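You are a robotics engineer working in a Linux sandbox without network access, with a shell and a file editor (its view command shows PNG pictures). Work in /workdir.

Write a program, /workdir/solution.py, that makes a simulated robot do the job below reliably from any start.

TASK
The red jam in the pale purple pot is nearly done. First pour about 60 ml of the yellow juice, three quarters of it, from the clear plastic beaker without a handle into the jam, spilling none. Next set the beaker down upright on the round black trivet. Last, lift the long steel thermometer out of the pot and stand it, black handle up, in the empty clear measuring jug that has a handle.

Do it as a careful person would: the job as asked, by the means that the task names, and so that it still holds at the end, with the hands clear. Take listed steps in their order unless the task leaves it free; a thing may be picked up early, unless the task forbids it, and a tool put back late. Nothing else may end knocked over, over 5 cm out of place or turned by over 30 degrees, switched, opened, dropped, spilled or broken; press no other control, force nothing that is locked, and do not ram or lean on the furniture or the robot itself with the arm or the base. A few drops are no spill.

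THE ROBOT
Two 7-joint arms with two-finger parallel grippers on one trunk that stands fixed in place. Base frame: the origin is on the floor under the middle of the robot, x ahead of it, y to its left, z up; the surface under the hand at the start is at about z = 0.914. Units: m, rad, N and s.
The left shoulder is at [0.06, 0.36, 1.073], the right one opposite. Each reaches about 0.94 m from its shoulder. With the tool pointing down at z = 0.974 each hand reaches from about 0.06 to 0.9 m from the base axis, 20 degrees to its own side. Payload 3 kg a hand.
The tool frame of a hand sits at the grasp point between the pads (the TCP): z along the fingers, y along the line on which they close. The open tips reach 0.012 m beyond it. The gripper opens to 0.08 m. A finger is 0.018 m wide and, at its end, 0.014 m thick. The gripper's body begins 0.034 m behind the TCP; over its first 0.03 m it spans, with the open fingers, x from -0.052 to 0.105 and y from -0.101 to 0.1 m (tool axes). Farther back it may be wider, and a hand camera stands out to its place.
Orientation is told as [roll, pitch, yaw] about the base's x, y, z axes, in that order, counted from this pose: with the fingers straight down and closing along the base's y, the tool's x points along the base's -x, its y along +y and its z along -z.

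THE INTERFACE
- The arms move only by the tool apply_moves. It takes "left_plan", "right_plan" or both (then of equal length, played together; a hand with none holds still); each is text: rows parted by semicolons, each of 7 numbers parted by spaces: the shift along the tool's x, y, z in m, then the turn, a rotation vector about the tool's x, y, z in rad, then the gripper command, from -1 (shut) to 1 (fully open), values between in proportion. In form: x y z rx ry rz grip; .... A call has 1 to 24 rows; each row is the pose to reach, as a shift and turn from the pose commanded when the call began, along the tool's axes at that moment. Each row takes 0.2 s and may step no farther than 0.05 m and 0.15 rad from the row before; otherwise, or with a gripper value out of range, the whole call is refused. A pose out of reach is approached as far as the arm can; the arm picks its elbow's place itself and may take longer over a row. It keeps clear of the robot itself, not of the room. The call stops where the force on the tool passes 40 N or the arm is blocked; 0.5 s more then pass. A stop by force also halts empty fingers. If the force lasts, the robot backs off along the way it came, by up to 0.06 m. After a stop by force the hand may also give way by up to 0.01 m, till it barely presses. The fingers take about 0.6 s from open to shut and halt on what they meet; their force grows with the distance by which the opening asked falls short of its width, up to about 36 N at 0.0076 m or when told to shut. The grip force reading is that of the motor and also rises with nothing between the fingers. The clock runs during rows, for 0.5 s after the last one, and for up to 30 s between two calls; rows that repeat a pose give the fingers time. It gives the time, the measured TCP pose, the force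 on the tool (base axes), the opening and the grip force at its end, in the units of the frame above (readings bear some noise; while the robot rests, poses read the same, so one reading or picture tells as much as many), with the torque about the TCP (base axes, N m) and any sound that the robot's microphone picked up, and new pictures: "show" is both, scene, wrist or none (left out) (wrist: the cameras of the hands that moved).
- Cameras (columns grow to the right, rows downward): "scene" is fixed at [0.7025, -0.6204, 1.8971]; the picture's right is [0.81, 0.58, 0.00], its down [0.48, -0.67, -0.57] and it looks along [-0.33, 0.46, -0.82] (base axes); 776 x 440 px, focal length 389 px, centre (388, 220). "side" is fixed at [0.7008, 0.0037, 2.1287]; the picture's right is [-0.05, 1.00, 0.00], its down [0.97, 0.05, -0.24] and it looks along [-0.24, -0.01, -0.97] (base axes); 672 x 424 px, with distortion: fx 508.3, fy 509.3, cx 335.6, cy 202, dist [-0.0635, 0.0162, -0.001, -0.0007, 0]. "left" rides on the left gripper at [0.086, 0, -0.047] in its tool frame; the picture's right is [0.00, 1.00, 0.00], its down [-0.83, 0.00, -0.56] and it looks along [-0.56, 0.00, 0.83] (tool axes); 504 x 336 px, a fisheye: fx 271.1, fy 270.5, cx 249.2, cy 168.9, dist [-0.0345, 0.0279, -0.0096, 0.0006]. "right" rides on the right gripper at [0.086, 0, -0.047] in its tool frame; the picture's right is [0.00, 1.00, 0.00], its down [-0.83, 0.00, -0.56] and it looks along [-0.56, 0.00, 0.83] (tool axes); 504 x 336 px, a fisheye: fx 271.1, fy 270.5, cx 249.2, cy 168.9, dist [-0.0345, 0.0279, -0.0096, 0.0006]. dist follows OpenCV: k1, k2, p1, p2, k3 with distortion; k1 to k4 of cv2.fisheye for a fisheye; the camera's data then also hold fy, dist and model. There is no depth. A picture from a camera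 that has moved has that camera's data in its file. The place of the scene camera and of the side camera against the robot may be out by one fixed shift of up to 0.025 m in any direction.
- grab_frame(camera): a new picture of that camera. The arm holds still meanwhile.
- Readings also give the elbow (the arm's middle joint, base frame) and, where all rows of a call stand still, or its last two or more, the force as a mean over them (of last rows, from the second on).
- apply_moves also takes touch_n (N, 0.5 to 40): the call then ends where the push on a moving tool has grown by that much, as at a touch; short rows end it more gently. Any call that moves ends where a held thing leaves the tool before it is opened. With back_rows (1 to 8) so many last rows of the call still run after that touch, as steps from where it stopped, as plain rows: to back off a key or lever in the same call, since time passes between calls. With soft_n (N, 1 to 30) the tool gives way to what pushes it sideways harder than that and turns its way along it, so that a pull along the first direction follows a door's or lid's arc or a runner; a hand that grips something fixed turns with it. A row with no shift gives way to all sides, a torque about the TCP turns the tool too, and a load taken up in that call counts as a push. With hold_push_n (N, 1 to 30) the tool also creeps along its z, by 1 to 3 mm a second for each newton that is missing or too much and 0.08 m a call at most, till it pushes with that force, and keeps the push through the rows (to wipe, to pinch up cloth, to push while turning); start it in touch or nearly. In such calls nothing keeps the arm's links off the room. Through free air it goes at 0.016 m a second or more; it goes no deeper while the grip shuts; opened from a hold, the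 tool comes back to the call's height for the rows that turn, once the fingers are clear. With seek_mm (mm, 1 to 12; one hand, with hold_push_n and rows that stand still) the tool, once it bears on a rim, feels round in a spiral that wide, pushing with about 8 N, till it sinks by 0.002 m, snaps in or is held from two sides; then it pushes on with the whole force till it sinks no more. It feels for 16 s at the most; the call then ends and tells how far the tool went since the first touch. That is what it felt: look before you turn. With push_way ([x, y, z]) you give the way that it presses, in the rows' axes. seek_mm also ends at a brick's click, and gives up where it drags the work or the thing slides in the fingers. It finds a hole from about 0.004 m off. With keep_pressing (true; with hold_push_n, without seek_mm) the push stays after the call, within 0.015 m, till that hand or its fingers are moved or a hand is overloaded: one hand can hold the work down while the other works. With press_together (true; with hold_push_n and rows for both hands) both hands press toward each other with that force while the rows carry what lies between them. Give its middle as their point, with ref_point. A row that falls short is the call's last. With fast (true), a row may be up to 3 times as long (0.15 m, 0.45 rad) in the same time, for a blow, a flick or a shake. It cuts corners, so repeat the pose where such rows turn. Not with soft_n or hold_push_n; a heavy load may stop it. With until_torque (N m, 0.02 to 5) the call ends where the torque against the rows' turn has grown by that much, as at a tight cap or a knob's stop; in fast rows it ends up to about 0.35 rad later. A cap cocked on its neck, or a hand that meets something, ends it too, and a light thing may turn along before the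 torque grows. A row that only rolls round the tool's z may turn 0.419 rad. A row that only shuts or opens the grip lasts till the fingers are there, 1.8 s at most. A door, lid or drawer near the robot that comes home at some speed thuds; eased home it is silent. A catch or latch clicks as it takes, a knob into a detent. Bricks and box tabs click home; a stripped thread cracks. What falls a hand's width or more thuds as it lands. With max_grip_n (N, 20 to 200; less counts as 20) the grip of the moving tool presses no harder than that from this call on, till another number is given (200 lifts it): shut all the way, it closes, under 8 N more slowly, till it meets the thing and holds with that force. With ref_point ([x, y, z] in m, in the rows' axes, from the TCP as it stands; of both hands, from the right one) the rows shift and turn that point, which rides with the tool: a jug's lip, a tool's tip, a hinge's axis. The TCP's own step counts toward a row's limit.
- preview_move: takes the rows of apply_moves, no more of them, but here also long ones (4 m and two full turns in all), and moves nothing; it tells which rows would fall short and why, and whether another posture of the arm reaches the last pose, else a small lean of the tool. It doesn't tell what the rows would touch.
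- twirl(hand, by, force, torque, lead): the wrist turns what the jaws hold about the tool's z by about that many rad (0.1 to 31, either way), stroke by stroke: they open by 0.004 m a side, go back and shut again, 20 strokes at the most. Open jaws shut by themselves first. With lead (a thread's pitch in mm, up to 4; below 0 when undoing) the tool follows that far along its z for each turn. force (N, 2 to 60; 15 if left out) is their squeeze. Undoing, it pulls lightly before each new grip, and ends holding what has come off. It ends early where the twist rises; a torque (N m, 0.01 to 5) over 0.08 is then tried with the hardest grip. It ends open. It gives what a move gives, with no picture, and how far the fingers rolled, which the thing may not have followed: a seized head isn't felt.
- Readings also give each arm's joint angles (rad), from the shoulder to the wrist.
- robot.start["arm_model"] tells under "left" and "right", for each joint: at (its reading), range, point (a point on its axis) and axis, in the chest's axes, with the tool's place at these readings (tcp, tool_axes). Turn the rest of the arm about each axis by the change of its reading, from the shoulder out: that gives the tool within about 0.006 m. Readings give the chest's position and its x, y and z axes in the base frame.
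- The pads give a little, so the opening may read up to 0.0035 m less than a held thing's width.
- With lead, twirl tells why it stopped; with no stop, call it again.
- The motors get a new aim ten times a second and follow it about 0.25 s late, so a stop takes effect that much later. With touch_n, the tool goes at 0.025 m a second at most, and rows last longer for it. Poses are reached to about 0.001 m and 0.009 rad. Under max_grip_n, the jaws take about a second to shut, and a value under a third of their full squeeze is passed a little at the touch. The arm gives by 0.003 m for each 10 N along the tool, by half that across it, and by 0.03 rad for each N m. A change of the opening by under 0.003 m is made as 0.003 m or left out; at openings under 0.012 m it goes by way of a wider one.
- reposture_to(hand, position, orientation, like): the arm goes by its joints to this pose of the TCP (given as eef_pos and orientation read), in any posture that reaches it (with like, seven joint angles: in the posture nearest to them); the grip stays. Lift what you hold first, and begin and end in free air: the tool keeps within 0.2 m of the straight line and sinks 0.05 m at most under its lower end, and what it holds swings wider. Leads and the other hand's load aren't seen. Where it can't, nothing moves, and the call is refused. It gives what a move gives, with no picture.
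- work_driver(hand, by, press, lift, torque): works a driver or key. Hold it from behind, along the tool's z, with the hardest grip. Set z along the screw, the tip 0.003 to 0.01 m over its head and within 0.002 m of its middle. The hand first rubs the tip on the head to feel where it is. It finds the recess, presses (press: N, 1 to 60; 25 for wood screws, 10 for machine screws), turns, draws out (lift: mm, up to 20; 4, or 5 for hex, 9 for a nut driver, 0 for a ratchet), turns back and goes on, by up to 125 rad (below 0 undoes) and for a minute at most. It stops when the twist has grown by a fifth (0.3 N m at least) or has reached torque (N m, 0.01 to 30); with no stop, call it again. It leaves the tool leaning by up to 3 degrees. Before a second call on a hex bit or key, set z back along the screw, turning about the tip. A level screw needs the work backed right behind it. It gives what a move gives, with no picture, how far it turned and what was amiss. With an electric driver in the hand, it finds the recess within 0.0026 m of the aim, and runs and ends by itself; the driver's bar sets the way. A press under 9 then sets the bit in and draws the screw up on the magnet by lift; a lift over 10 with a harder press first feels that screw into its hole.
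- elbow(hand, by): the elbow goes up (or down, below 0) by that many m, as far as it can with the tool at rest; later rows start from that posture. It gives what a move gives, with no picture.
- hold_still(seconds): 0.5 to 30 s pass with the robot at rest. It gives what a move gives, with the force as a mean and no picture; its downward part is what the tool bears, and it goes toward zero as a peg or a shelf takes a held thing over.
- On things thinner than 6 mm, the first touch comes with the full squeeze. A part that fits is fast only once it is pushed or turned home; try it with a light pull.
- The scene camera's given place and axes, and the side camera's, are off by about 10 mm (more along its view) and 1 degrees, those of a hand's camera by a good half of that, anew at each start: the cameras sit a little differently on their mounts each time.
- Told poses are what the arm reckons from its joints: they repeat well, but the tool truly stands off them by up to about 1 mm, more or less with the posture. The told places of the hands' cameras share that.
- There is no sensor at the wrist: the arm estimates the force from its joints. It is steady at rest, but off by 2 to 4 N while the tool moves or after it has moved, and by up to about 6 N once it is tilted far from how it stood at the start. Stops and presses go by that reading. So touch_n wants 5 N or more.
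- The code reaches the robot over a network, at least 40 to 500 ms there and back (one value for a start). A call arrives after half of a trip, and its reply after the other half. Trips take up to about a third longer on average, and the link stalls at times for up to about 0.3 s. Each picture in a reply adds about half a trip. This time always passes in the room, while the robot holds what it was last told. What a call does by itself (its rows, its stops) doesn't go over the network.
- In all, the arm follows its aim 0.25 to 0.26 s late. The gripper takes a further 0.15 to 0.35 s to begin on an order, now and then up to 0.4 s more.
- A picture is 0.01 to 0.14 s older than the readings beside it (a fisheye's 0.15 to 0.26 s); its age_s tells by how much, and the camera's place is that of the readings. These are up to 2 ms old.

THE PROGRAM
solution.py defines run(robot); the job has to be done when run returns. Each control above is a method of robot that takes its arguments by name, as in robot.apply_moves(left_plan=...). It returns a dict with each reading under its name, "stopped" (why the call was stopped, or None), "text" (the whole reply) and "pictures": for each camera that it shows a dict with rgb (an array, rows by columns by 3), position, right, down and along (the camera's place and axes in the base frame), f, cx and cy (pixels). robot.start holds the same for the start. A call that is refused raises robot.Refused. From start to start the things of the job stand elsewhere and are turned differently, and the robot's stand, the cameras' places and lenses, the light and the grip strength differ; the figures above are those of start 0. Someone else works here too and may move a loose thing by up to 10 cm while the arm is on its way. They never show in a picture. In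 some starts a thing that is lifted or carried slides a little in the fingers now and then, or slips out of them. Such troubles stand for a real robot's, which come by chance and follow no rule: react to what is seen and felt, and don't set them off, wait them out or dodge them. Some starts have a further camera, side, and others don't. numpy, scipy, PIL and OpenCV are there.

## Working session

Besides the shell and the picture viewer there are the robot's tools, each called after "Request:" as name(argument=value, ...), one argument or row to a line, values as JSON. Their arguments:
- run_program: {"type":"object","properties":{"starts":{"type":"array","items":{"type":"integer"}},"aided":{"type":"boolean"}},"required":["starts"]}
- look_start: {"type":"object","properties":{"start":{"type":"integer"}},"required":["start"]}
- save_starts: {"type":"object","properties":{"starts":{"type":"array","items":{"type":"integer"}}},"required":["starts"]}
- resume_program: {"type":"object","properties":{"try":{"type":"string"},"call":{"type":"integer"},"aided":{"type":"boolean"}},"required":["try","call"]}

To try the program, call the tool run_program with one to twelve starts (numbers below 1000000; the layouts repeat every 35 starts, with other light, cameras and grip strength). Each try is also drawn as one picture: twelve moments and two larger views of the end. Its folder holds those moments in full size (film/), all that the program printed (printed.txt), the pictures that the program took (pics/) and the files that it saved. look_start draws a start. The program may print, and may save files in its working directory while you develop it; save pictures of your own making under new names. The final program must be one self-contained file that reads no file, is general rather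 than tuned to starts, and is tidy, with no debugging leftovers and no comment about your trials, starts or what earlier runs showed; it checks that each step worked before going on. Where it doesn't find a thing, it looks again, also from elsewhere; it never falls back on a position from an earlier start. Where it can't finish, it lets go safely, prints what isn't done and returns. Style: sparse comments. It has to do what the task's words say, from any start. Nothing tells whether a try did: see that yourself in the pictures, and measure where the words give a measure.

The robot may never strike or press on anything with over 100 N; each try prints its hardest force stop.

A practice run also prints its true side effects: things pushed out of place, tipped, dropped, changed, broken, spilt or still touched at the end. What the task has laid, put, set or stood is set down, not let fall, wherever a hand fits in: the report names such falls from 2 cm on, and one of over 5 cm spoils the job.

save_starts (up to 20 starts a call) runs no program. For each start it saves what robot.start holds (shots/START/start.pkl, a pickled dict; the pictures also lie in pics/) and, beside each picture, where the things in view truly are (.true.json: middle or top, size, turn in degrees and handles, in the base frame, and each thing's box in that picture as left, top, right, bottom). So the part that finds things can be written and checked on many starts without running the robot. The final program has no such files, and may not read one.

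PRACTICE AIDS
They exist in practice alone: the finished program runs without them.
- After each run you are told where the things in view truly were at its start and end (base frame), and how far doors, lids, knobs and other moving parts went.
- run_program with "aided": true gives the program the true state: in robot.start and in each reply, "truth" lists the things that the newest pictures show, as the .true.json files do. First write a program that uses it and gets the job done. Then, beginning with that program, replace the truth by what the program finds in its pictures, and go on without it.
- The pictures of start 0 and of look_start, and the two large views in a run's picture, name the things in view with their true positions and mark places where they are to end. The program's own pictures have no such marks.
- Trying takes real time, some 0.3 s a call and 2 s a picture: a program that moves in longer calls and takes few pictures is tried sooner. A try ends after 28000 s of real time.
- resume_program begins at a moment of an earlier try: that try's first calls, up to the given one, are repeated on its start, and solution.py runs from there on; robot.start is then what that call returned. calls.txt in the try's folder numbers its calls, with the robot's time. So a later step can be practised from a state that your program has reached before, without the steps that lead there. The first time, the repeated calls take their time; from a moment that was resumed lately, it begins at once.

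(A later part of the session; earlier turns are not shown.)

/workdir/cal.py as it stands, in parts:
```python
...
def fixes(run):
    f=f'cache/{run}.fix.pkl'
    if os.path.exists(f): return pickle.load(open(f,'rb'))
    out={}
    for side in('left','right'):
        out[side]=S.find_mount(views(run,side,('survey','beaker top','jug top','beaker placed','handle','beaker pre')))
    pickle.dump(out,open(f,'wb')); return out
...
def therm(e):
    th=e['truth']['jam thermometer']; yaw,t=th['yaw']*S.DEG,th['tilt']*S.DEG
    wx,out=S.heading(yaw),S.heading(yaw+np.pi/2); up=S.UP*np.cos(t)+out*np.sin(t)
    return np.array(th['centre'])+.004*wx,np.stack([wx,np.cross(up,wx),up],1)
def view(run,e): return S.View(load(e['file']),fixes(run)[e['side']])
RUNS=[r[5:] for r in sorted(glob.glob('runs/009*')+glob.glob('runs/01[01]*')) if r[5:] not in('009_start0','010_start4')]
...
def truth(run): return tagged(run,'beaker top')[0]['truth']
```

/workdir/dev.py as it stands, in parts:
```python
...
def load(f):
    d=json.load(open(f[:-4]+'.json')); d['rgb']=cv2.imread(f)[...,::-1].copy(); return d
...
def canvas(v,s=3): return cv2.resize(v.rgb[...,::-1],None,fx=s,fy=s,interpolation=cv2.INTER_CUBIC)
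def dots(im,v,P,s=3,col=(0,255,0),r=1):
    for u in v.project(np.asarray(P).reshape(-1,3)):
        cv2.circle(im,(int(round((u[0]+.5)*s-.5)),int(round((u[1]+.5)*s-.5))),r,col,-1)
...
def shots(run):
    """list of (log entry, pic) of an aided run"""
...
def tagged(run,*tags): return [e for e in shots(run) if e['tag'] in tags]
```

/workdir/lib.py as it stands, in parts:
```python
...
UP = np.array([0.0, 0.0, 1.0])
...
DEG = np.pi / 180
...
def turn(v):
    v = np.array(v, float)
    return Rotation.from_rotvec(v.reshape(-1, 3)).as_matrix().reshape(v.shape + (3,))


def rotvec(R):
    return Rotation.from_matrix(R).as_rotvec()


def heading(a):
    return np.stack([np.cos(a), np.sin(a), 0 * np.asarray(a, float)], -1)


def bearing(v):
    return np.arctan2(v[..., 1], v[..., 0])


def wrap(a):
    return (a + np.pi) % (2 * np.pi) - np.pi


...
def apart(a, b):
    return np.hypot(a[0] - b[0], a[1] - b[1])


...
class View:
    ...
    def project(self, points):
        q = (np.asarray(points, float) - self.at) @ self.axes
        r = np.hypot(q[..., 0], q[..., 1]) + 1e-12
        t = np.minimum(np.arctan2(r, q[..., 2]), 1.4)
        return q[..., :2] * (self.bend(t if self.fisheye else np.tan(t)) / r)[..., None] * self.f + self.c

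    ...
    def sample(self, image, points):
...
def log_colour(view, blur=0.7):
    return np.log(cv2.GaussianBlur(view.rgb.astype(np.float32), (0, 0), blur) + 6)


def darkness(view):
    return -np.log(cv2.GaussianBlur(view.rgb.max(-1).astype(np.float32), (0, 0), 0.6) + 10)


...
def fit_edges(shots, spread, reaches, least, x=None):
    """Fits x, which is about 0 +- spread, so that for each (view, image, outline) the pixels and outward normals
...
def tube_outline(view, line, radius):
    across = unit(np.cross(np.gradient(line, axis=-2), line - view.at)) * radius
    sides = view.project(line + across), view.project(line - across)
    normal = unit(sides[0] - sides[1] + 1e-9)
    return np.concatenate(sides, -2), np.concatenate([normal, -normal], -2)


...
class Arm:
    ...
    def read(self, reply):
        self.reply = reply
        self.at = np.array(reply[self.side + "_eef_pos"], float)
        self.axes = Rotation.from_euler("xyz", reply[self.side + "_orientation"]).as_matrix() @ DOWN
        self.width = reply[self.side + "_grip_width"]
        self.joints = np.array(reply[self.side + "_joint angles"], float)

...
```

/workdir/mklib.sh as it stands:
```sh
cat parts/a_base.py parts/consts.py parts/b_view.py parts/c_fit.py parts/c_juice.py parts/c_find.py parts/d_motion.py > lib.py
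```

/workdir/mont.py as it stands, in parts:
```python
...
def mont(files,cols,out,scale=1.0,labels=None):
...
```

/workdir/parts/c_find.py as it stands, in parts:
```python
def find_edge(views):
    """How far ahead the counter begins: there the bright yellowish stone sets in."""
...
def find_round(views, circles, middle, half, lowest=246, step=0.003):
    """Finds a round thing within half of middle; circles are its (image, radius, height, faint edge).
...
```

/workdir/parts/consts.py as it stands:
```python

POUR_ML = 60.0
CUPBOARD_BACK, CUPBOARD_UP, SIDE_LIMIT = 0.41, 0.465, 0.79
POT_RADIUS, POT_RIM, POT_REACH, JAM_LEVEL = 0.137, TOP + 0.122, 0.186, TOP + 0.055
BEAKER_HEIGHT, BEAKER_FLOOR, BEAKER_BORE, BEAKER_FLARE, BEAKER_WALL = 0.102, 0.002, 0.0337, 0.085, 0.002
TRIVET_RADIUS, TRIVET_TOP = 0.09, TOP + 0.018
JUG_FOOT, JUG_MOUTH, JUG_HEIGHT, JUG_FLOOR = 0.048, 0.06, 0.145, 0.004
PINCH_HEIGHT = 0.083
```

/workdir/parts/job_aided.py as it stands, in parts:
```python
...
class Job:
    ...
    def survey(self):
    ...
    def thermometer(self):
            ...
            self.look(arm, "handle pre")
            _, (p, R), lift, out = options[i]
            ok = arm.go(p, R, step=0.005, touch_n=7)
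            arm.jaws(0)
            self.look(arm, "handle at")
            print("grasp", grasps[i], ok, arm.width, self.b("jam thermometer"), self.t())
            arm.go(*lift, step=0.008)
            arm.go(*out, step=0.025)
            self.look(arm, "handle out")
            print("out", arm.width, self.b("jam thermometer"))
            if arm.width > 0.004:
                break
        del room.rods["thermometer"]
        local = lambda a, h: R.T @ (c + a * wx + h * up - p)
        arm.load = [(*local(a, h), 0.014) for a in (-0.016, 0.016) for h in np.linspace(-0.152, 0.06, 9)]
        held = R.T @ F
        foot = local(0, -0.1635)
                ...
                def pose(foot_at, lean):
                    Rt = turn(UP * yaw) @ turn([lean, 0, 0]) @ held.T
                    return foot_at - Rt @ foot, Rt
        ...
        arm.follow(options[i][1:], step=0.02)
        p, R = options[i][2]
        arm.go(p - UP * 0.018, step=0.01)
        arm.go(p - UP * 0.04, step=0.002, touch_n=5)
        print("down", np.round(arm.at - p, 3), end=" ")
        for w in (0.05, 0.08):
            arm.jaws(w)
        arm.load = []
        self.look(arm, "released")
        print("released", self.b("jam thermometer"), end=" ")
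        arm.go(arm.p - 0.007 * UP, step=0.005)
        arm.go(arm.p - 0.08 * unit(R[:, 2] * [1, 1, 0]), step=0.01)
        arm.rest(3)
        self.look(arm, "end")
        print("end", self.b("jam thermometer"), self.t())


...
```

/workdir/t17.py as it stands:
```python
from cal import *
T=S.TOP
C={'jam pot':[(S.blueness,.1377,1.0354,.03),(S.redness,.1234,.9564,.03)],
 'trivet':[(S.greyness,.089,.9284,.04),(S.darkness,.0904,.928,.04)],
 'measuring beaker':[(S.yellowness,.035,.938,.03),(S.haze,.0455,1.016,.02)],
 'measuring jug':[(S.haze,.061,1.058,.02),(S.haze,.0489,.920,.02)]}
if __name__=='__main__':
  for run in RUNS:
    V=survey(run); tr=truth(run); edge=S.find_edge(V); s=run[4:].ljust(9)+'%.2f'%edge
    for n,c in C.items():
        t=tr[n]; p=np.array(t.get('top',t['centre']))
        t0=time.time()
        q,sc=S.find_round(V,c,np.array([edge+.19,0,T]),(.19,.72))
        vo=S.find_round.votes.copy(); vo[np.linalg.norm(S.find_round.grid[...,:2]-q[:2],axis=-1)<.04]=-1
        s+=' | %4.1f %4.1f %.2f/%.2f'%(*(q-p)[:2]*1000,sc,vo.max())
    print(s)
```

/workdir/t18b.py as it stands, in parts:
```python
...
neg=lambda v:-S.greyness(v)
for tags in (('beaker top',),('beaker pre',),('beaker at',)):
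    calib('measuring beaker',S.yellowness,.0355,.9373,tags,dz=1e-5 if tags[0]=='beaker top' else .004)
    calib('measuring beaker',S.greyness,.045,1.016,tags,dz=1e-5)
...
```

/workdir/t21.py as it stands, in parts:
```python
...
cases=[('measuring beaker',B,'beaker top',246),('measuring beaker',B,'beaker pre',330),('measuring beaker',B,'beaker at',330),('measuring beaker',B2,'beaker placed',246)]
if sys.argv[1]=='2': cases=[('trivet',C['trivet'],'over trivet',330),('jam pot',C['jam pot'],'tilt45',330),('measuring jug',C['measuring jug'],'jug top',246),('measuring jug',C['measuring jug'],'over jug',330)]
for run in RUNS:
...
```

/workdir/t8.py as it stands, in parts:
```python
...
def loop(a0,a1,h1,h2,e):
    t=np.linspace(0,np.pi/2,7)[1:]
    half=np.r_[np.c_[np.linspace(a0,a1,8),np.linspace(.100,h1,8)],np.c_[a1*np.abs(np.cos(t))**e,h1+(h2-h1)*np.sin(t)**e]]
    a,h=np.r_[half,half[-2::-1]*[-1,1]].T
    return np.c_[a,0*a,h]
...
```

View /workdir/v/a.png

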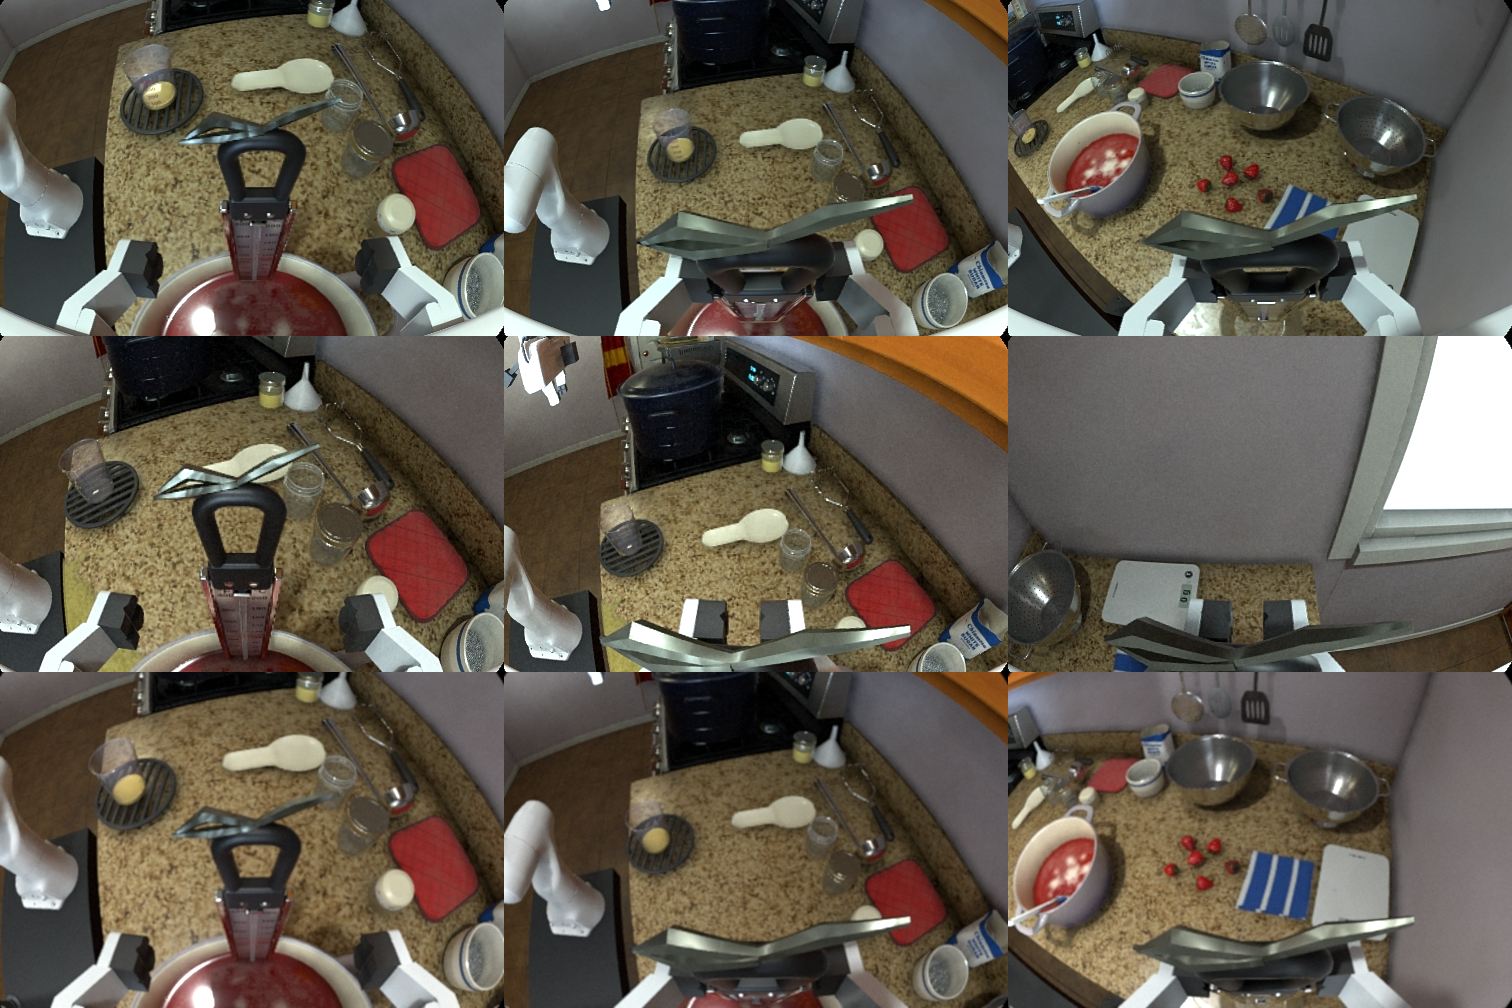

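```bash
cd /workdir && cat > t23.py <<'E'
from cal import *
for run in RUNS+['012_start116']:
    try: L=json.load(open(glob.glob(f'runs/{run}/**/log.json',recursive=True)[0]))
    except Exception as e: continue
    last={}; out=[]
    for e in L:
        for n,t in e['truth'].items():
            p=t.get('centre')
            if p is None: continue
            if n in last and np.linalg.norm(np.subtract(p,last[n]))>.006:
                if n in('measuring beaker',) and e['tag'] not in('survey','beaker top','beaker pre','beaker at'): pass
                elif 'thermometer' in n and e['tag'] in('handle out','over jug','released','end','watch'): pass
                else: out.append((n,e['tag'],np.round(np.subtract(p,last[n]),3).tolist()))
            last[n]=p
    print(run,out)
E
python t23.py; ls runs/011_start120; cat runs/011_start120/calls.txt | head -20
```

```text
009_start18 [('strawberry', 'tilt45', [0.05, 0.045, 0.001]), ('jar lid', 'over trivet', [0.105, 0.44, 0.0]), ('strawberry', 'beaker placed', [-0.05, -0.045, -0.001]), ('strawberry', 'jug top', [0.01, 0.095, 0.0]), ('strawberry', 'handle', [0.04, -0.05, 0.001]), ('strawberry', 'handle pre', [0.05, -0.035, 0.0]), ('strawberry', 'handle at', [-0.01, 0.069, -0.003]), ('jam thermometer', 'watch down', [0.024, 0.023, -0.176]), ('jam thermometer', 'watch lean', [0.002, 0.007, -0.017]), ('thermometer clip', 'watch lean', [-0.02, -0.408, -0.004]), ('strawberry', 'watch end', [-0.08, 0.016, 0.002])]
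009_start6 [('strawberry', 'tilt54', [0.01, 0.095, 0.0]), ('strawberry', 'tilt64', [-0.01, -0.095, 0.0]), ('strawberry', 'tilt60', [0.01, 0.095, 0.0]), ('strawberry', 'over trivet', [-0.01, -0.095, 0.0]), ('strawberry', 'jug top', [0.09, 0.079, -0.002]), ('jam thermometer', 'watch down', [0.0, 0.034, -0.17]), ('jam thermometer', 'watch lean', [-0.002, 0.008, -0.001]), ('strawberry', 'watch end', [0.01, -0.069, 0.003])]
010_start0 [('strawberry', 'tilt45', [0.1, 0.01, 0.001]), ('jar lid', 'over trivet', [0.105, 0.44, 0.0]), ('jar lid', 'beaker placed', [-0.105, -0.44, 0.0]), ('strawberry', 'jug top', [-0.01, 0.069, -0.003]), ('strawberry', 'handle', [-0.08, 0.016, 0.002]), ('strawberry', 'handle pre', [0.08, -0.016, -0.002]), ('strawberry', 'handle at', [-0.08, 0.016, 0.002]), ('strawberry', 'released', [0.08, -0.016, -0.002]), ('strawberry', 'end', [-0.08, 0.016, 0.002])]
010_start1 [('strawberry', 'beaker top', [-0.05, -0.045, -0.001]), ('strawberry', 'tilt45', [0.05, 0.045, 0.001]), ('strawberry', 'jug top', [0.04, 0.034, -0.003]), ('strawberry', 'end', [0.01, -0.069, 0.003])]
010_start12 [('strawberry', 'tilt45', [0.04, -0.05, 0.001]), ('strawberry', 'tilt60', [-0.05, -0.045, -0.001]), ('strawberry', 'tilt45', [0.05, 0.045, 0.001]), ('strawberry', 'jug top', [0.04, 0.034, -0.003])]
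010_start13 [('strawberry', 'survey', [-0.05, -0.045, -0.001]), ('jar lid', 'over trivet', [0.105, 0.44, 0.0]), ('jar lid', 'beaker placed', [-0.105, -0.44, 0.0]), ('strawberry', 'jug top', [0.09, 0.079, -0.002]), ('strawberry', 'handle', [-0.08, 0.016, 0.002]), ('strawberry', 'handle pre', [-0.01, -0.095, 0.0]), ('strawberry', 'handle at', [0.1, 0.01, 0.001]), ('strawberry', 'released', [-0.01, 0.069, -0.003]), ('strawberry', 'end', [0.01, -0.069, 0.003])]
010_start2 [('strawberry', 'survey', [0.08, -0.016, -0.002]), ('strawberry', 'survey', [0.01, -0.069, 0.003]), ('strawberry', 'beaker top', [-0.1, -0.01, -0.001]), ('strawberry', 'tilt45', [0.1, 0.01, 0.001]), ('strawberry', 'over trivet', [-0.05, 0.035, 0.0]), ('strawberry', 'jug top', [0.05, -0.035, 0.0]), ('strawberry', 'handle pre', [-0.09, 0.085, -0.001]), ('strawberry', 'released', [0.08, -0.016, -0.002])]
010_start3 [('strawberry', 'survey', [0.09, -0.085, 0.001]), ('strawberry', 'survey', [-0.1, -0.01, -0.001]), ('jar lid', 'over trivet', [0.105, 0.44, 0.0]), ('strawberry', 'jug top', [0.09, 0.079, -0.002]), ('strawberry', 'handle', [-0.08, 0.016, 0.002]), ('strawberry', 'handle pre', [-0.01, -0.095, 0.0]), ('jar lid', 'handle pre', [-0.105, -0.44, 0.0]), ('strawberry', 'handle at', [0.1, 0.01, 0.001]), ('strawberry', 'released', [-0.01, 0.069, -0.003])]
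010_start5 [('strawberry', 'survey', [-0.01, -0.095, 0.0]), ('strawberry', 'tilt45', [0.05, 0.045, 0.001]), ('strawberry', 'tilt60', [-0.05, -0.045, -0.001]), ('strawberry', 'tilt45', [0.05, 0.045, 0.001]), ('strawberry', 'dumped', [-0.05, -0.045, -0.001]), ('strawberry', 'jug top', [0.09, 0.079, -0.002])]
011_start109 [('strawberry', 'survey', [-0.01, -0.095, 0.0]), ('strawberry', 'tilt60', [0.01, 0.095, 0.0]), ('strawberry', 'jug top', [0.08, -0.016, -0.002]), ('strawberry', 'handle pre', [-0.04, -0.034, 0.003]), ('strawberry', 'released', [0.04, 0.034, -0.003]), ('strawberry', 'end', [0.01, -0.069, 0.003])]
011_start112 [('strawberry', 'survey', [0.01, 0.095, 0.0]), ('strawberry', 'survey', [-0.01, -0.095, 0.0]), ('strawberry', 'tilt60', [0.01, 0.095, 0.0]), ('strawberry', 'tilt45', [-0.01, -0.095, 0.0]), ('strawberry', 'jug top', [0.09, 0.079, -0.002]), ('strawberry', 'handle pre', [-0.09, -0.079, 0.002]), ('strawberry', 'handle at', [0.1, 0.01, 0.001]), ('strawberry', 'released', [-0.01, 0.069, -0.003])]
011_start113 [('strawberry', 'survey', [0.04, -0.05, 0.001]), ('strawberry', 'survey', [-0.05, -0.045, -0.001]), ('strawberry', 'tilt45', [0.01, 0.095, 0.0]), ('strawberry', 'tilt54', [-0.01, -0.095, 0.0]), ('strawberry', 'tilt70', [0.09, 0.079, -0.002]), ('strawberry', 'tilt60', [-0.09, -0.079, 0.002]), ('strawberry', 'tilt45', [0.01, 0.095, 0.0]), ('strawberry', 'over trivet', [-0.01, -0.095, 0.0]), ('strawberry', 'jug top', [0.09, 0.079, -0.002]), ('strawberry', 'handle', [-0.08, 0.016, 0.002]), ('strawberry', 'handle pre', [-0.01, -0.095, 0.0]), ('strawberry', 'released', [0.09, 0.079, -0.002]), ('strawberry', 'end', [0.01, -0.069, 0.003])]
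011_start114 [('strawberry', 'survey', [-0.1, -0.01, -0.001]), ('strawberry', 'tilt45', [0.05, 0.045, 0.001]), ('strawberry', 'tilt79', [-0.05, -0.045, -0.001]), ('strawberry', 'tilt68', [0.05, 0.045, 0.001]), ('strawberry', 'over trivet', [-0.05, -0.045, -0.001]), ('strawberry', 'jug top', [0.01, 0.095, 0.0]), ('strawberry', 'released', [-0.01, -0.095, 0.0])]
011_start115 [('strawberry', 'jug top', [0.09, 0.079, -0.002]), ('strawberry', 'handle pre', [-0.04, -0.034, 0.003]), ('strawberry', 'handle at', [-0.05, -0.045, -0.001]), ('strawberry', 'released', [0.1, 0.01, 0.001])]
011_start116 [('strawberry', 'survey', [0.04, 0.034, -0.003]), ('strawberry', 'survey', [0.01, -0.069, 0.003]), ('strawberry', 'beaker top', [-0.1, -0.01, -0.001])]
011_start119 [('strawberry', 'survey', [-0.01, -0.095, 0.0]), ('strawberry', 'tilt45', [0.09, 0.079, -0.002]), ('jar lid', 'over trivet', [0.105, 0.44, 0.0]), ('strawberry', 'over trivet', [-0.09, -0.079, 0.002]), ('jar lid', 'beaker placed', [-0.105, -0.44, 0.0]), ('strawberry', 'jug top', [0.1, 0.01, 0.001]), ('strawberry', 'handle pre', [-0.09, 0.085, -0.001]), ('strawberry', 'handle at', [0.08, -0.016, -0.002]), ('strawberry', 'released', [-0.09, -0.079, 0.002])]
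011_start120 [('strawberry', 'survey', [-0.01, -0.095, 0.0]), ('strawberry', 'jug top', [0.1, 0.01, 0.001]), ('strawberry', 'released', [-0.1, -0.01, -0.001])]
011_start121 [('strawberry', 'tilt45', [0.1, 0.01, 0.001]), ('strawberry', 'over trivet', [-0.1, -0.01, -0.001]), ('jar lid', 'over trivet', [0.105, 0.44, 0.0]), ('jar lid', 'beaker placed', [-0.105, -0.44, 0.0]), ('strawberry', 'jug top', [0.09, 0.079, -0.002]), ('strawberry', 'released', [0.01, -0.069, 0.003]), ('strawberry', 'end', [-0.09, 0.085, -0.001])]
011_start122 [('strawberry', 'jug top', [0.09, 0.079, -0.002]), ('strawberry', 'handle', [-0.08, 0.016, 0.002]), ('strawberry', 'handle pre', [0.09, -0.085, 0.001]), ('strawberry', 'released', [-0.01, 0.069, -0.003]), ('strawberry', 'end', [0.01, -0.069, 0.003])]
012_start116 [('strawberry', 'survey', [0.04, 0.034, -0.003]), ('strawberry', 'survey', [0.01, -0.069, 0.003]), ('strawberry', 'beaker top', [-0.1, -0.01, -0.001])]
calls.txt
film
film.png
log.json
pics
printed.txt
solution.py
1 1.0 s apply_moves
2 2.3 s apply_moves
3 2.5 s preview_move
4 5.4 s apply_moves
5 6.5 s hold_still
6 6.7 s grab_frame
7 7.0 s preview_move
8 9.9 s apply_moves
9 11.0 s hold_still
10 11.2 s grab_frame
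11 11.5 s preview_move
12 13.3 s apply_moves
13 14.5 s hold_still
14 14.6 s grab_frame
15 14.9 s preview_move
16 17.6 s apply_moves
17 18.8 s hold_still
18 18.9 s grab_frame
19 19.2 s preview_move
20 23.7 s apply_moves
```

```bash
cd /workdir && cat > t24.py <<'E'
from cal import *
A=[]
for i in range(35):
    T={}
    for f in glob.glob(f'shots/{i}/**/*.true.json',recursive=True):
        d=json.load(open(f))
        for t in (d if isinstance(d,list) else d.get('things',d)): T[t['name']]=t
    if 'jam thermometer' not in T: print(i,'none'); continue
    c,F=therm({'truth':T}); c=c-.0058*F[:,1]
    p=np.array(T['jam pot']['centre']); out=S.heading(S.bearing(F[:,1])); wx=F[:,0]
    sp=T.get('dotted spatula')
    A.append([(c-p)@out,(c-p)@wx,c[2],T['jam thermometer']['tilt'],S.bearing(out)/S.DEG,S.wrap(S.bearing(np.array(sp['centre'])-p)-S.bearing(out))/S.DEG if sp else np.nan, S.wrap(S.bearing(np.array(T['jam pot']['handles'][0])-p)-S.bearing(out))/S.DEG])
A=np.array(A); np.set_printoptions(precision=4,suppress=True,linewidth=150)
print(np.nanmean(A,0),np.nanstd(A,0),np.nanmin(A,0),np.nanmax(A,0),sep='\n'); print(np.sort(A[:,4]).round())
E
python t24.py
```

```text
[  0.1328   0.0021   1.0808   8.      36.3714 126.4258 -66.6087]
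[ 0.0003  0.0007  0.      0.     82.8503  0.2773  0.278 ]
[   0.1323    0.0007    1.0808    8.     -127.      125.9052  -67.1215]
[  0.1332   0.0034   1.0808   8.     165.     127.     -66.0919]
[-127. -117. -112. -102. -101.  -20.  -20.  -19.  -17.  -16.  -16.  -11.  -10.   -4.   42.   50.   53.   62.   63.   68.   69.   71.   73.   74.
   74.   76.   77.   79.   83.  150.  151.  159.  161.  165.  165.]
```

```bash
cd /workdir && cat >> parts/c_find.py <<'E'


def find_on_rim(views, feature, pot, shape):
    """The bearing from the pot's middle at which the points of shape (outward, sideways, up) show the feature most."""
    bearings = np.arange(0, 360, 1.0) * DEG
    points = pot + np.einsum("aij,kj->aki", turn(UP * bearings[:, None]), shape)
    total, count = 0, 0.5
    for v in views:
        image = feature(v)
        value, ok = v.sample(np.clip(image - np.median(image), -0.7, 0.7), points)
        ok &= v.project(points)[..., 1] < FINGER_ROW
        total, count = total + (value * ok).mean(1), count + ok.mean(1)
    score = total / count
    return bearings[score.argmax()], score.max()


def handle_loop():
    """The middle line of the thermometer's black loop in its own frame: across, through and along the plate."""
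    t = np.linspace(0, np.pi / 2, 7)[1:]
    half = np.r_[np.linspace([0.0133, 0.1], [0.0161, 0.1253], 8),
                 np.c_[0.0161 * np.abs(np.cos(t)) ** 0.83, 0.1253 + 0.013 * np.sin(t) ** 0.83]]
    across, along = np.r_[half, half[-2::-1] * [-1, 1]].T
    return np.c_[across, 0 * across, along]


def clipped_on(pot, way):
    """The thermometer's pose when it hangs on the rim at that bearing."""
    F = turn(UP * (way - np.pi / 2)) @ turn([-CLIP_LEAN, 0, 0])
    return pot + heading(way) * CLIP_RADIUS + 0.002 * F[:, 0] + UP * CLIP_HEIGHT, F


def fit_handle(views, pose, spread, reaches):
    """Refines the thermometer's pose by its loop. Gives it and the share of the loop that each view shows there."""
    def moved(x):
        F = pose[1] @ turn(x[3:])
        return pose[0] + pose[1] @ (x[:3] + GRIP_HEIGHT * UP) - GRIP_HEIGHT * F[:, 2], F

    def outline(v, x):
        middle, F = moved(x)
        return tube_outline(v, middle + handle_loop() @ F.T, LOOP_RADIUS)

    x, shares = fit_edges([(v, darkness(v), outline) for v in views], spread, reaches, 0.12)
    return moved(x), shares
E
cat >> parts/consts.py <<'E'
CLIP_RADIUS, CLIP_HEIGHT, CLIP_LEAN = 0.1328, 0.1668, 8 * DEG
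FOOT_DEPTH, GRIP_HEIGHT, LOOP_RADIUS = 0.1635, 0.111, 0.0046
FINGER_ROW = 246
E
sh mklib.sh; cat > t25.py <<'E'
from t17 import *
c0,F0=S.clipped_on(np.zeros(3),0)
block=np.array([[a,0,h] for a in(-.011,0,.011) for h in(.07,.078,.086)])
shape=c0+np.r_[S.handle_loop()[::2],block]@F0.T
spat=np.linspace([.09,0,.085],[.185,0,.192],12)
for run in RUNS:
    V=survey(run); tr=truth(run); edge=S.find_edge(V); s=run[4:].ljust(9)
    pot,sc=S.find_round(V,C['jam pot'],np.array([edge+.19,0,T]),(.19,.72))
    way,sc=S.find_on_rim(V,S.darkness,pot,shape)
    c,F=therm({'truth':tr}); c=c-.0058*F[:,1]
    def err(P): return np.round(F.T@(P[0]+.111*P[1][:,2]-c-.111*F[:,2])*1000).astype(int).tolist()+[int(round(S.rotvec(F.T@P[1])[2]/S.DEG))]
    P=S.clipped_on(pot,way)
    w2,s2=S.find_on_rim(V,S.blueness,pot,spat)
    s+=' %.2f %s sp %4.0f %.2f'%(sc,err(P),S.wrap(w2-S.bearing(F[:,1]))/S.DEG,s2)
    H=[view(run,e) for e in tagged(run,'handle')]
    if H:
        pot2,sp=S.find_round(H,C['jam pot'],pot,(.12,.12),330); w,sw=S.find_on_rim(H,S.darkness,pot2,shape)
        s+=' | %.0f %.2f %.0f %.2f'%(S.apart(pot,pot2)*1000,sp,S.wrap(w-way)/S.DEG,sw)
        sp=[.004,.003,.002,.02,.02,.05]
        P1,sh=S.fit_handle(H,P,sp,(8,5,3,2)); s+=' %s %s'%(err(P1),np.round(sh,1))
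        P2,sh=S.fit_handle([view(run,tagged(run,'handle pre')[0])],P1,sp,(8,5,3,2)); s+=' %s %s'%(err(P2),np.round(sh,1))
    print(s)
E
python t25.py
```

```text
start18   0.56 [-5, -1, 0, 2] sp  124 0.61 | 1 0.44 -3 0.53 [1, 0, 0, 1] [0.8 0.8] [-1, 1, -1, 0] [0.7]
start6    0.46 [0, 0, 0, 0] sp  128 0.58 | 3 0.33 0 0.48 [-1, 0, 3, 1] [0.7 0.7] [2, -1, 2, 1] [0.6]
start0    0.45 [4, 1, 0, -2] sp  124 0.54 | 1 0.29 0 0.49 [0, 1, 1, -1] [0.9 0.5] [1, -1, 1, -1] [0.8]
start1    0.38 [-47, -287, -40, 161] sp  126 0.59 | 0 0.33 -164 0.46 [-47, -287, -40, 161] [0. 0.] [-47, -287, -40, 161] [0.]
start12   0.47 [-5, 1, 0, 1] sp  125 0.59 | 1 0.33 -3 0.46 [-2, 0, 0, 0] [0.8 0.9] [-1, 0, 0, 0] [0.8]
start13   0.45 [-3, -1, 0, 1] sp  123 0.56 | 1 0.32 0 0.54 [0, 0, 0, 0] [0.8 0.9] [1, -1, 1, -1] [0.6]
start2    0.54 [2, 1, 0, -1] sp  129 0.57 | 2 0.34 0 0.47 [-1, 1, 0, 0] [0.9 0.7] [0, 0, 0, 0] [0.7]
start3    0.55 [-4, -1, 0, 1] sp  128 0.55 | 2 0.32 0 0.54 [-1, -1, 0, 0] [0.8 0.8] [1, -1, 1, 0] [0.6]
start5    0.43 [-1, 0, 0, 0] sp  125 0.60 | 1 0.30 -1 0.47 [0, 0, -1, 0] [0.9 0.9] [0, 0, 0, 1] [0.6]
start109  0.43 [-3, 0, 0, 1] sp  126 0.57 | 1 0.32 0 0.53 [-1, -1, 1, 0] [0.6 0.9] [1, -2, 1, 0] [0.6]
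start112  0.53 [-1, -1, 0, 0] sp  124 0.55 | 1 0.33 1 0.54 [-2, -1, 1, 0] [0.7 0.9] [2, -2, 1, 0] [0.6]
start113  0.46 [-1, -1, 0, 0] sp  123 0.54 | 1 0.34 1 0.54 [0, 0, 1, -1] [0.6 0.9] [2, -1, 2, -1] [0.6]
start114  0.52 [-2, -1, 0, 1] sp  125 0.59 | 3 0.34 -2 0.47 [2, -2, 0, 1] [0.8 0.8] [3, -3, 0, 0] [0.8]
start115  0.53 [0, -1, 0, 0] sp  129 0.58 | 1 0.34 0 0.54 [1, -1, 1, 0] [0.8 0.8] [2, -3, 2, -1] [0.5]
start116  0.22 [-144, -103, -14, 72] sp  124 0.58
start119  0.56 [-3, 2, 0, 1] sp  127 0.63 | 2 0.47 -3 0.48 [1, -1, 0, -1] [0.7 0.7] [1, -2, 1, -1] [0.4]
start120  0.47 [-4, 0, 0, 1] sp  125 0.62 | 1 0.33 -2 0.47 [-1, 0, 0, 1] [0.8 0.6] [1, -1, 0, 0] [0.8]
start121  0.44 [-4, 0, 0, 1] sp  124 0.57 | 1 0.33 -3 0.46 [0, -1, 0, 0] [0.8 0.9] [1, -2, 1, 0] [0.6]
start122  0.49 [0, 0, 0, 0] sp  125 0.56 | 1 0.34 0 0.53 [0, 1, 1, 0] [0.6 0.9] [2, -1, 1, 0] [0.6]
```

```bash
cd /workdir && cat > t26.py <<'E'
from cal import *
ims=[]
for run in sys.argv[1:]:
    V=survey(run); c,F=therm({'truth':truth(run)})
    for v in (V[2],V[3],V[4],V[5],V[6],V[7]):
        im=canvas(v,1); dots(im,v,c+np.array([[0,0,.08],[0,0,.12]])@F.T,1,r=2); ims.append(im)
mont(ims,3,'v/a.png',.8)
E
python t26.py 010_start1 011_start116
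```

```text
(no output)
```

View /workdir/v/a.png

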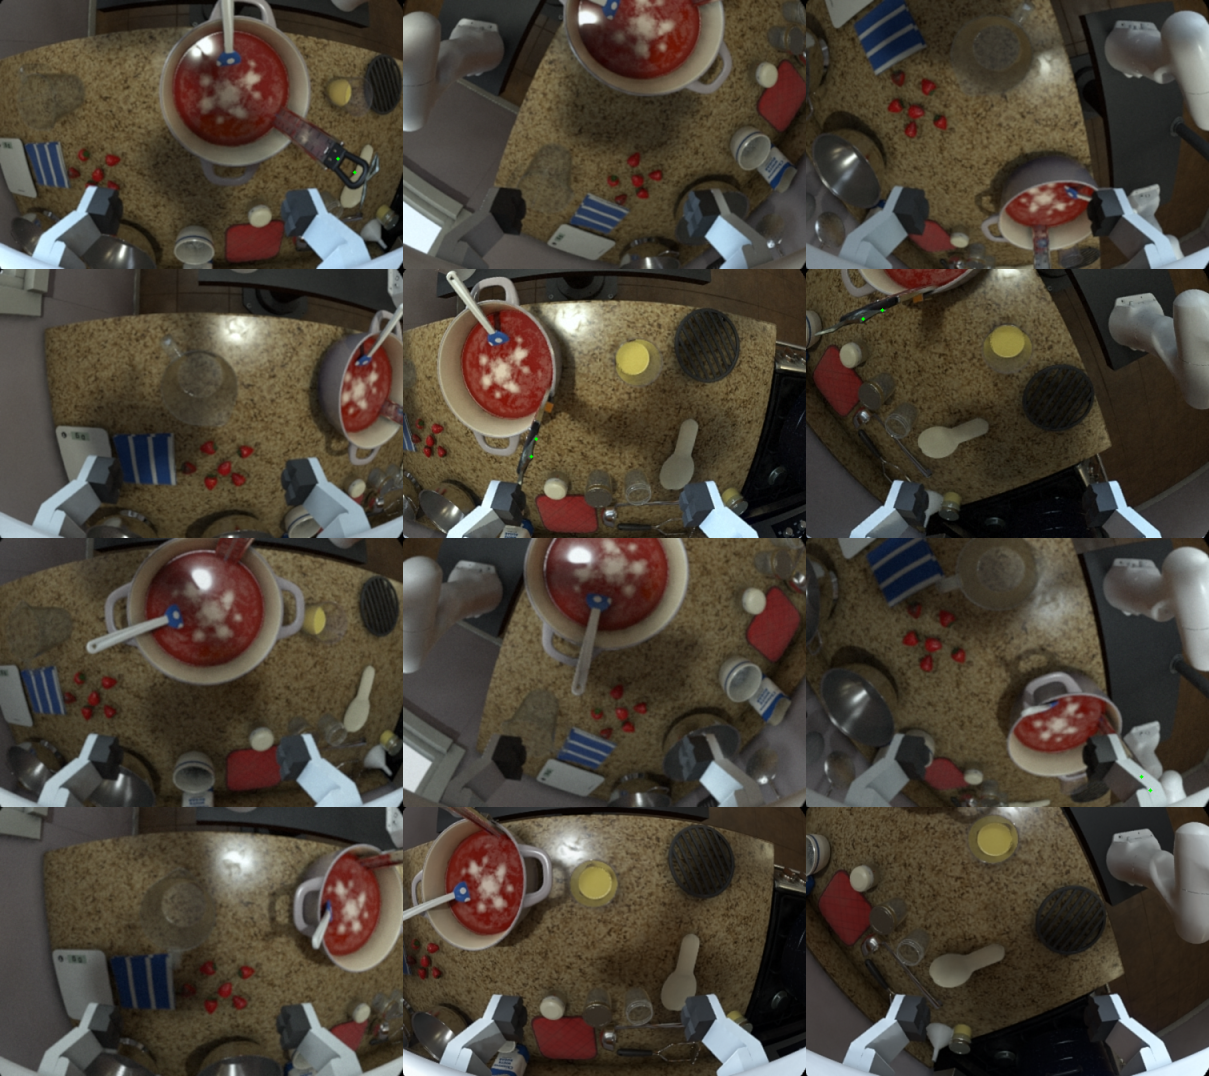

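```bash
cd /workdir && python - <<'E'
s=open('parts/c_find.py').read()
a=s.index('def find_on_rim'); b=s.index('def handle_loop')
s=s[:a]+'''def find_on_rim(views, feature, pot, line, flank):
    """The bearing from the pot's middle at which a line of points (outward, sideways, up) stands out from both its flanks."""
    bearings = np.arange(0, 360, 1.0) * DEG
    lines = line + np.array([[[0, side * flank, 0]] for side in (0, -1, 1)])
    points = pot + np.einsum("aij,lkj->laki", turn(UP * bearings[:, None]), lines)
    score = 0
    for v in views:
        value, ok = v.sample(feature(v), points)
        ok = ok.all(0) & (v.project(points[0])[..., 1] < FINGER_ROW)
        score = score + (np.clip(value[0] - value[1:].max(0), 0, 0.6) * ok).mean(1)
    score = np.convolve(np.r_[score[-7:], score, score[:7]], np.hanning(15) / 7, "valid")
    find_on_rim.score = score
    return bearings[score.argmax()], score.max()


'''+s[b:]
open('parts/c_find.py','w').write(s)
E
sh mklib.sh; cat > t25.py <<'E'
from t17 import *
c0,F0=S.clipped_on(np.zeros(3),0)
shape=c0+np.outer(np.r_[np.linspace(-.085,-.03,10),np.linspace(.068,.088,5)],F0[:,2])
spat=np.linspace([.09,0,.085],[.185,0,.192],12)
dk=lambda v:-S.log_colour(v,1.2)[...,1]
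def second(w): 
    sc=S.find_on_rim.score; return sc[np.abs(S.wrap(np.arange(360)*S.DEG-w))>.4].max()
for run in RUNS:
    V=survey(run); tr=truth(run); edge=S.find_edge(V); s=run[4:].ljust(9)
    pot,sc=S.find_round(V,C['jam pot'],np.array([edge+.19,0,T]),(.19,.72))
    way,sc=S.find_on_rim(V,dk,pot,shape,.038); sc2=second(way)
    c,F=therm({'truth':tr}); c=c-.0058*F[:,1]
    def err(P): return np.round(F.T@(P[0]+.111*P[1][:,2]-c-.111*F[:,2])*1000).astype(int).tolist()+[int(round(S.rotvec(F.T@P[1])[2]/S.DEG))]
    P=S.clipped_on(pot,way)
    w2,s2=S.find_on_rim(V,S.blueness,pot,spat,.016)
    s+=' %.2f/%.2f %s sp %4.0f %.2f/%.2f'%(sc,sc2,err(P),S.wrap(w2-S.bearing(F[:,1]))/S.DEG,s2,second(w2))
    H=[view(run,e) for e in tagged(run,'handle')]
    if H:
        pot2,sp=S.find_round(H,C['jam pot'],pot,(.12,.12),330); w,sw=S.find_on_rim(H,dk,pot2,shape,.038)
        s+=' | %.0f %.2f/%.2f'%(S.wrap(w-way)/S.DEG,sw,second(w))
        sp=[.004,.003,.002,.02,.02,.05]
        P1,sh=S.fit_handle(H,P,sp,(8,5,3,2)); s+=' %s %s'%(err(P1),np.round(sh,1))
    print(s)
E
python t25.py
```

```text
start18   1.35/0.98 [-20, -2, 0, 8] sp  126 1.44/0.60 | -5 0.68/0.54 [-20, -5, 0, 7] [0.2 0.1]
start6    1.26/0.90 [6, 0, 0, -2] sp  127 0.78/0.33 | 3 0.81/0.18 [-1, 0, 2, 0] [0.7 0.8]
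start0    1.63/1.40 [-146, -187, -26, 106] sp  126 1.16/0.55 | -109 0.98/0.18 [-146, -187, -26, 106] [0. 0.]
start1    1.16/0.56 [0, -1, 0, 0] sp  126 0.86/0.66 | 0 0.99/0.20 [-1, 0, 1, 1] [0.8 0.7]
start12   1.28/0.95 [8, 0, 0, -4] sp  126 0.91/0.29 | 4 1.04/0.19 [5, -1, 1, -3] [0.4 0.3]
start13   1.12/1.08 [-143, -194, -27, 108] sp  126 0.88/0.36 | -108 0.78/0.15 [-142, -195, -27, 108] [0. 0.]
start2    1.20/0.83 [2, 1, 0, -1] sp  127 1.55/0.39 | 1 1.05/0.16 [-1, 1, 0, 0] [0.9 0.7]
start3    1.27/1.06 [-6, -1, 0, 2] sp  127 0.87/0.36 | 1 0.78/0.13 [-1, -1, 0, 0] [0.8 0.9]
start5    1.15/0.97 [10, 0, 0, -4] sp  126 0.87/0.37 | 4 0.98/0.20 [6, -2, 0, -4] [0.5 0.3]
start109  1.22/1.13 [-140, -202, -28, 112] sp  126 0.93/0.39 | -112 0.83/0.14 [-140, -202, -28, 112] [0. 0.]
start112  1.46/0.86 [-7, -1, 0, 2] sp  127 0.87/0.40 | 1 0.77/0.22 [-2, -1, 1, 1] [0.7 0.9]
start113  1.06/1.02 [-6, -1, 0, 2] sp  126 1.03/0.46 | -1 0.80/0.15 [0, 0, 1, -1] [0.6 0.9]
start114  1.41/1.00 [11, -2, 0, -4] sp  126 0.80/0.31 | 5 0.98/0.19 [8, -4, 1, -4] [0.4 0.3]
start115  1.39/1.02 [-8, -1, 0, 3] sp  127 1.03/0.38 | -1 0.73/0.12 [1, -1, 1, 0] [0.8 0.9]
start116  0.74/0.63 [-85, -270, -38, 146] sp  127 1.44/0.48
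start119  1.33/1.02 [-9, 2, 0, 3] sp  126 1.83/0.44 | -2 0.70/0.61 [-1, 2, -1, -2] [0.1 0.6]
start120  1.09/0.86 [-1, 0, 0, 0] sp  126 1.06/0.36 | 0 0.95/0.18 [-1, 0, 0, 0] [0.8 0.6]
start121  1.57/1.28 [-143, -195, -27, 109] sp  126 1.51/0.41 | -110 1.04/0.21 [-144, -193, -27, 109] [0.  0.1]
start122  1.41/0.92 [-3, 0, 0, 1] sp  126 0.91/0.39 | 0 0.72/0.16 [1, 1, 1, 0] [0.7 0.9]
```

```bash
cd /workdir && python - <<'E'
s=open('parts/c_find.py').read()
a=s.index('def find_on_rim'); b=s.index('def handle_loop')
s=s[:a]+'''def rim_scores(views, feature, pot, shape, flank):
    """For each degree of bearing round the pot: how the points of shape (outward, sideways, up) stand out from both flanks."""
    points = pot + np.einsum("aij,kj->aki", turn(UP * np.arange(360)[:, None] * DEG), shape)
    score = 0
    for v in views:
        value, ok = v.sample(feature(v), points)
        value = np.where(ok & (v.project(points)[..., 1] < FINGER_ROW), value, np.nan)
        lead = value - np.maximum(np.roll(value, flank, 0), np.roll(value, -flank, 0))
        score = score + np.clip(np.nan_to_num(lead), -0.1, 0.7).mean(1)
    return np.convolve(np.r_[score[-7:], score, score[:7]], np.hanning(15) / 7, "valid")


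'''+s[b:]
open('parts/c_find.py','w').write(s)
E
sh mklib.sh; cat > t25.py <<'E'
from t17 import *
c0,F0=S.clipped_on(np.zeros(3),0)
rim=np.array([[r,t,z] for r,z in((.134,.121),(.131,.116)) for t in np.linspace(-.014,.014,5)])
block=np.array([[a,0,h] for a in(-.011,0,.011) for h in(.07,.078,.086)])
hand=c0+np.r_[S.handle_loop()[::3],block]@F0.T
spat=np.linspace([.09,0,.085],[.185,0,.192],12)
dk=lambda v:-S.log_colour(v,1.2)[...,1]
def rep(sc,az):
    w=sc.argmax()*S.DEG
    return ' %4.0f %.2f/%.2f'%(S.wrap(w-az)/S.DEG,sc.max(),sc[np.abs(S.wrap(np.arange(360)*S.DEG-w))>.4].max())
for run in RUNS:
    V=survey(run); tr=truth(run); edge=S.find_edge(V); s=run[4:].ljust(9)
    pot,sc=S.find_round(V,C['jam pot'],np.array([edge+.19,0,T]),(.19,.72))
    c,F=therm({'truth':tr}); az=S.bearing(F[:,1])
    for W in (V,[view(run,e) for e in tagged(run,'handle')]):
      if W:
        a=S.rim_scores(W,dk,pot,rim,22); b=S.rim_scores(W,S.darkness,pot,hand,17)
        s+=rep(a,az)+rep(b,az)+rep(a+b,az)+' |'
    print(s)
E
python t25.py
```

```text
start18     10 1.74/0.09    2 1.16/0.16    6 2.53/0.08 |    3 1.09/0.63    0 1.11/0.17    1 2.13/0.61 |
start6      -3 2.10/0.15    0 0.40/0.21   -2 2.45/0.31 |   -1 1.31/0.08    1 0.82/0.22    0 2.12/0.13 |
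start0      -3 1.94/0.16  109 0.49/0.32   -2 2.26/0.54 |   -2 1.22/0.05   -1 0.70/0.33   -1 1.91/0.33 |
start1      -1 1.98/0.06    1 1.05/0.22    0 3.00/0.17 |   -1 1.27/0.00    0 0.74/0.29    0 2.01/0.21 |
start12     -7 1.69/0.10    2 0.59/0.19   -4 1.99/0.15 |   -1 1.28/0.09   -1 0.80/0.21   -1 2.08/0.21 |
start13      0 1.92/0.33    0 0.46/0.21    0 2.38/0.53 |    2 1.03/0.00    0 1.00/0.32    0 2.02/0.21 |
start2      -2 1.99/0.39    0 1.07/0.37   -1 3.04/0.66 |    0 1.22/0.07    0 0.85/0.21    0 2.08/0.20 |
start3       0 2.01/0.44    0 1.16/0.12    0 3.17/0.48 |    2 1.02/0.00    0 1.06/0.23    1 2.07/0.13 |
start5      -5 1.72/0.15    0 0.46/0.25   -3 2.08/0.14 |   -1 1.18/0.06    0 0.79/0.25   -1 1.96/0.21 |
start109    -1 1.39/0.26    0 0.32/0.17   -1 1.71/0.43 |   -1 1.06/0.00    0 1.02/0.24    0 2.08/0.24 |
start112     0 2.05/0.09    0 0.87/0.23    0 2.91/0.28 |    1 1.12/0.00    0 1.02/0.26    1 2.13/0.25 |
start113    -2 1.63/0.28   -1 0.39/0.26   -1 2.01/0.21 |    1 1.24/0.00    0 0.88/0.35    0 2.11/0.24 |
start114    -6 1.72/0.19    1 0.72/0.10   -3 2.15/0.23 |   -1 1.28/0.05   -1 0.79/0.28   -1 2.07/0.22 |
start115     1 1.91/0.30    0 0.62/0.13    1 2.52/0.36 |    0 0.97/0.02    0 1.05/0.10    0 2.02/0.05 |
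start116    -5 0.65/0.25   71 0.37/0.03   -5 0.65/0.36 |
start119     2 1.65/0.15    1 1.10/0.22    2 2.74/0.18 |    2 0.86/0.65   -1 0.97/0.18    0 1.81/0.82 |
start120    -2 2.06/0.16    3 0.45/0.19   -1 2.44/0.13 |   -1 1.24/0.08    0 0.76/0.21    0 2.00/0.21 |
start121    -3 1.79/0.10    0 0.39/0.18   -2 2.11/0.07 |   -1 1.25/0.08   -1 0.83/0.22   -1 2.09/0.12 |
start122     0 2.00/0.03    0 0.72/0.24    0 2.72/0.10 |   -1 1.18/0.00    0 0.93/0.16    0 2.10/0.06 |
```

```bash
cd /workdir && cat > t27.py <<'E'
from cal import *
for run in RUNS:
    s=run[4:].ljust(9); L=shots(run)
    ref=None
    for e in L:
        if e['tag'] in('handle at','handle out','over jug'):
            t=e['truth']['jam thermometer']
            p=e['R'].T@(np.array(t['centre'])-e['p'])*1000
            if ref is None: ref=p; s+=' %s w%.1f'%(np.round(p).astype(int),e['width']*1000)
            else: s+=' %s t%d w%.1f'%(np.round(p-ref).astype(int),t['tilt'],e['width']*1000)
    s+=' || '; ref=None; prev=None
    for e in L:
        if e['tag'] in('beaker at','beaker up','over trivet') or e['tag'].startswith('tilt'):
            t=e['truth']['measuring beaker']
            if 'centre' not in t: continue
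            p=e['R'].T@(np.array(t['centre'])-e['p'])*1000
            if ref is None: ref=prev=p
            elif np.linalg.norm(p-prev)>3: s+=' %s %s'%(e['tag'],np.round(p-ref).astype(int)); prev=p
    print(s)
E
python t27.py
```

```text
start18   [-105    5   39] w38.1 [ 5 -2 -2] t1 w37.2 [ 5 -3 -3] t1 w37.2 || 
start6    [-98  -3  57] w37.8 [ 0  0 -1] t1 w37.6 [1 1 0] t1 w37.6 || 
start0    [-107   -5   19] w37.7 [-9  2 -4] t2 w13.0 [-10   2  -5] t2 w13.0 ||  tilt64 [3 0 0] over trivet [-380  117   87]
start1    [-106   -3   38] w37.6 [0 0 0] t0 w37.6 [ 1 -1  1] t1 w37.6 || 
start12   [-108   -3   20] w38.2 [ 1 -1  0] t1 w38.2 [ 0 -2  0] t0 w38.1 || 
start13   [-95  -3  56] w37.8 [ 1 -1 -1] t1 w37.5 [0 0 0] t0 w37.5 || 
start2    [-106   -3   38] w38.1 [0 0 0] t0 w37.8 [0 0 0] t1 w37.8 || 
start3    [-97  -4  55] w37.6 [ 0  0 -1] t0 w37.4 [1 1 0] t1 w37.4 || 
start5    [-109   -3   14] w14.5 [ 0  1 -2] t1 w12.3 [ 0  2 -5] t2 w11.8 || 
start109  [-94  -4  63] w38.5 [0 0 0] t0 w38.5 [0 0 0] t1 w38.5 || 
start112  [-95  -4  61] w38.5 [1 0 0] t1 w38.5 [1 0 0] t1 w38.5 || 
start113  [-93  -3  65] w38.6 [ 0  0 -1] t1 w38.6 [-1  0 -1] t1 w38.6 || 
start114  [-100   -4   46] w38.2 [-1  1  0] t1 w38.2 [-1  0  1] t1 w38.2 || 
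start115  [-93  -6  62] w38.7 [-1  1  0] t0 w38.5 [-1  1  0] t0 w38.5 || 
start116  || 
start119  [-81  -5  79] w38.6 [0 0 0] t0 w38.6 [0 0 0] t1 w38.6 || 
start120  [-105   -4   46] w38.9 [0 0 0] t0 w38.7 [0 0 0] t0 w38.7 ||  beaker up [ 0  0 10]
start121  [-92  -4  61] w37.8 [0 1 0] t0 w37.8 [0 0 1] t0 w37.8 || 
start122  [-94  -4  61] w38.4 [ 1 -1  0] t1 w38.4 [1 1 0] t1 w38.4 || 
```

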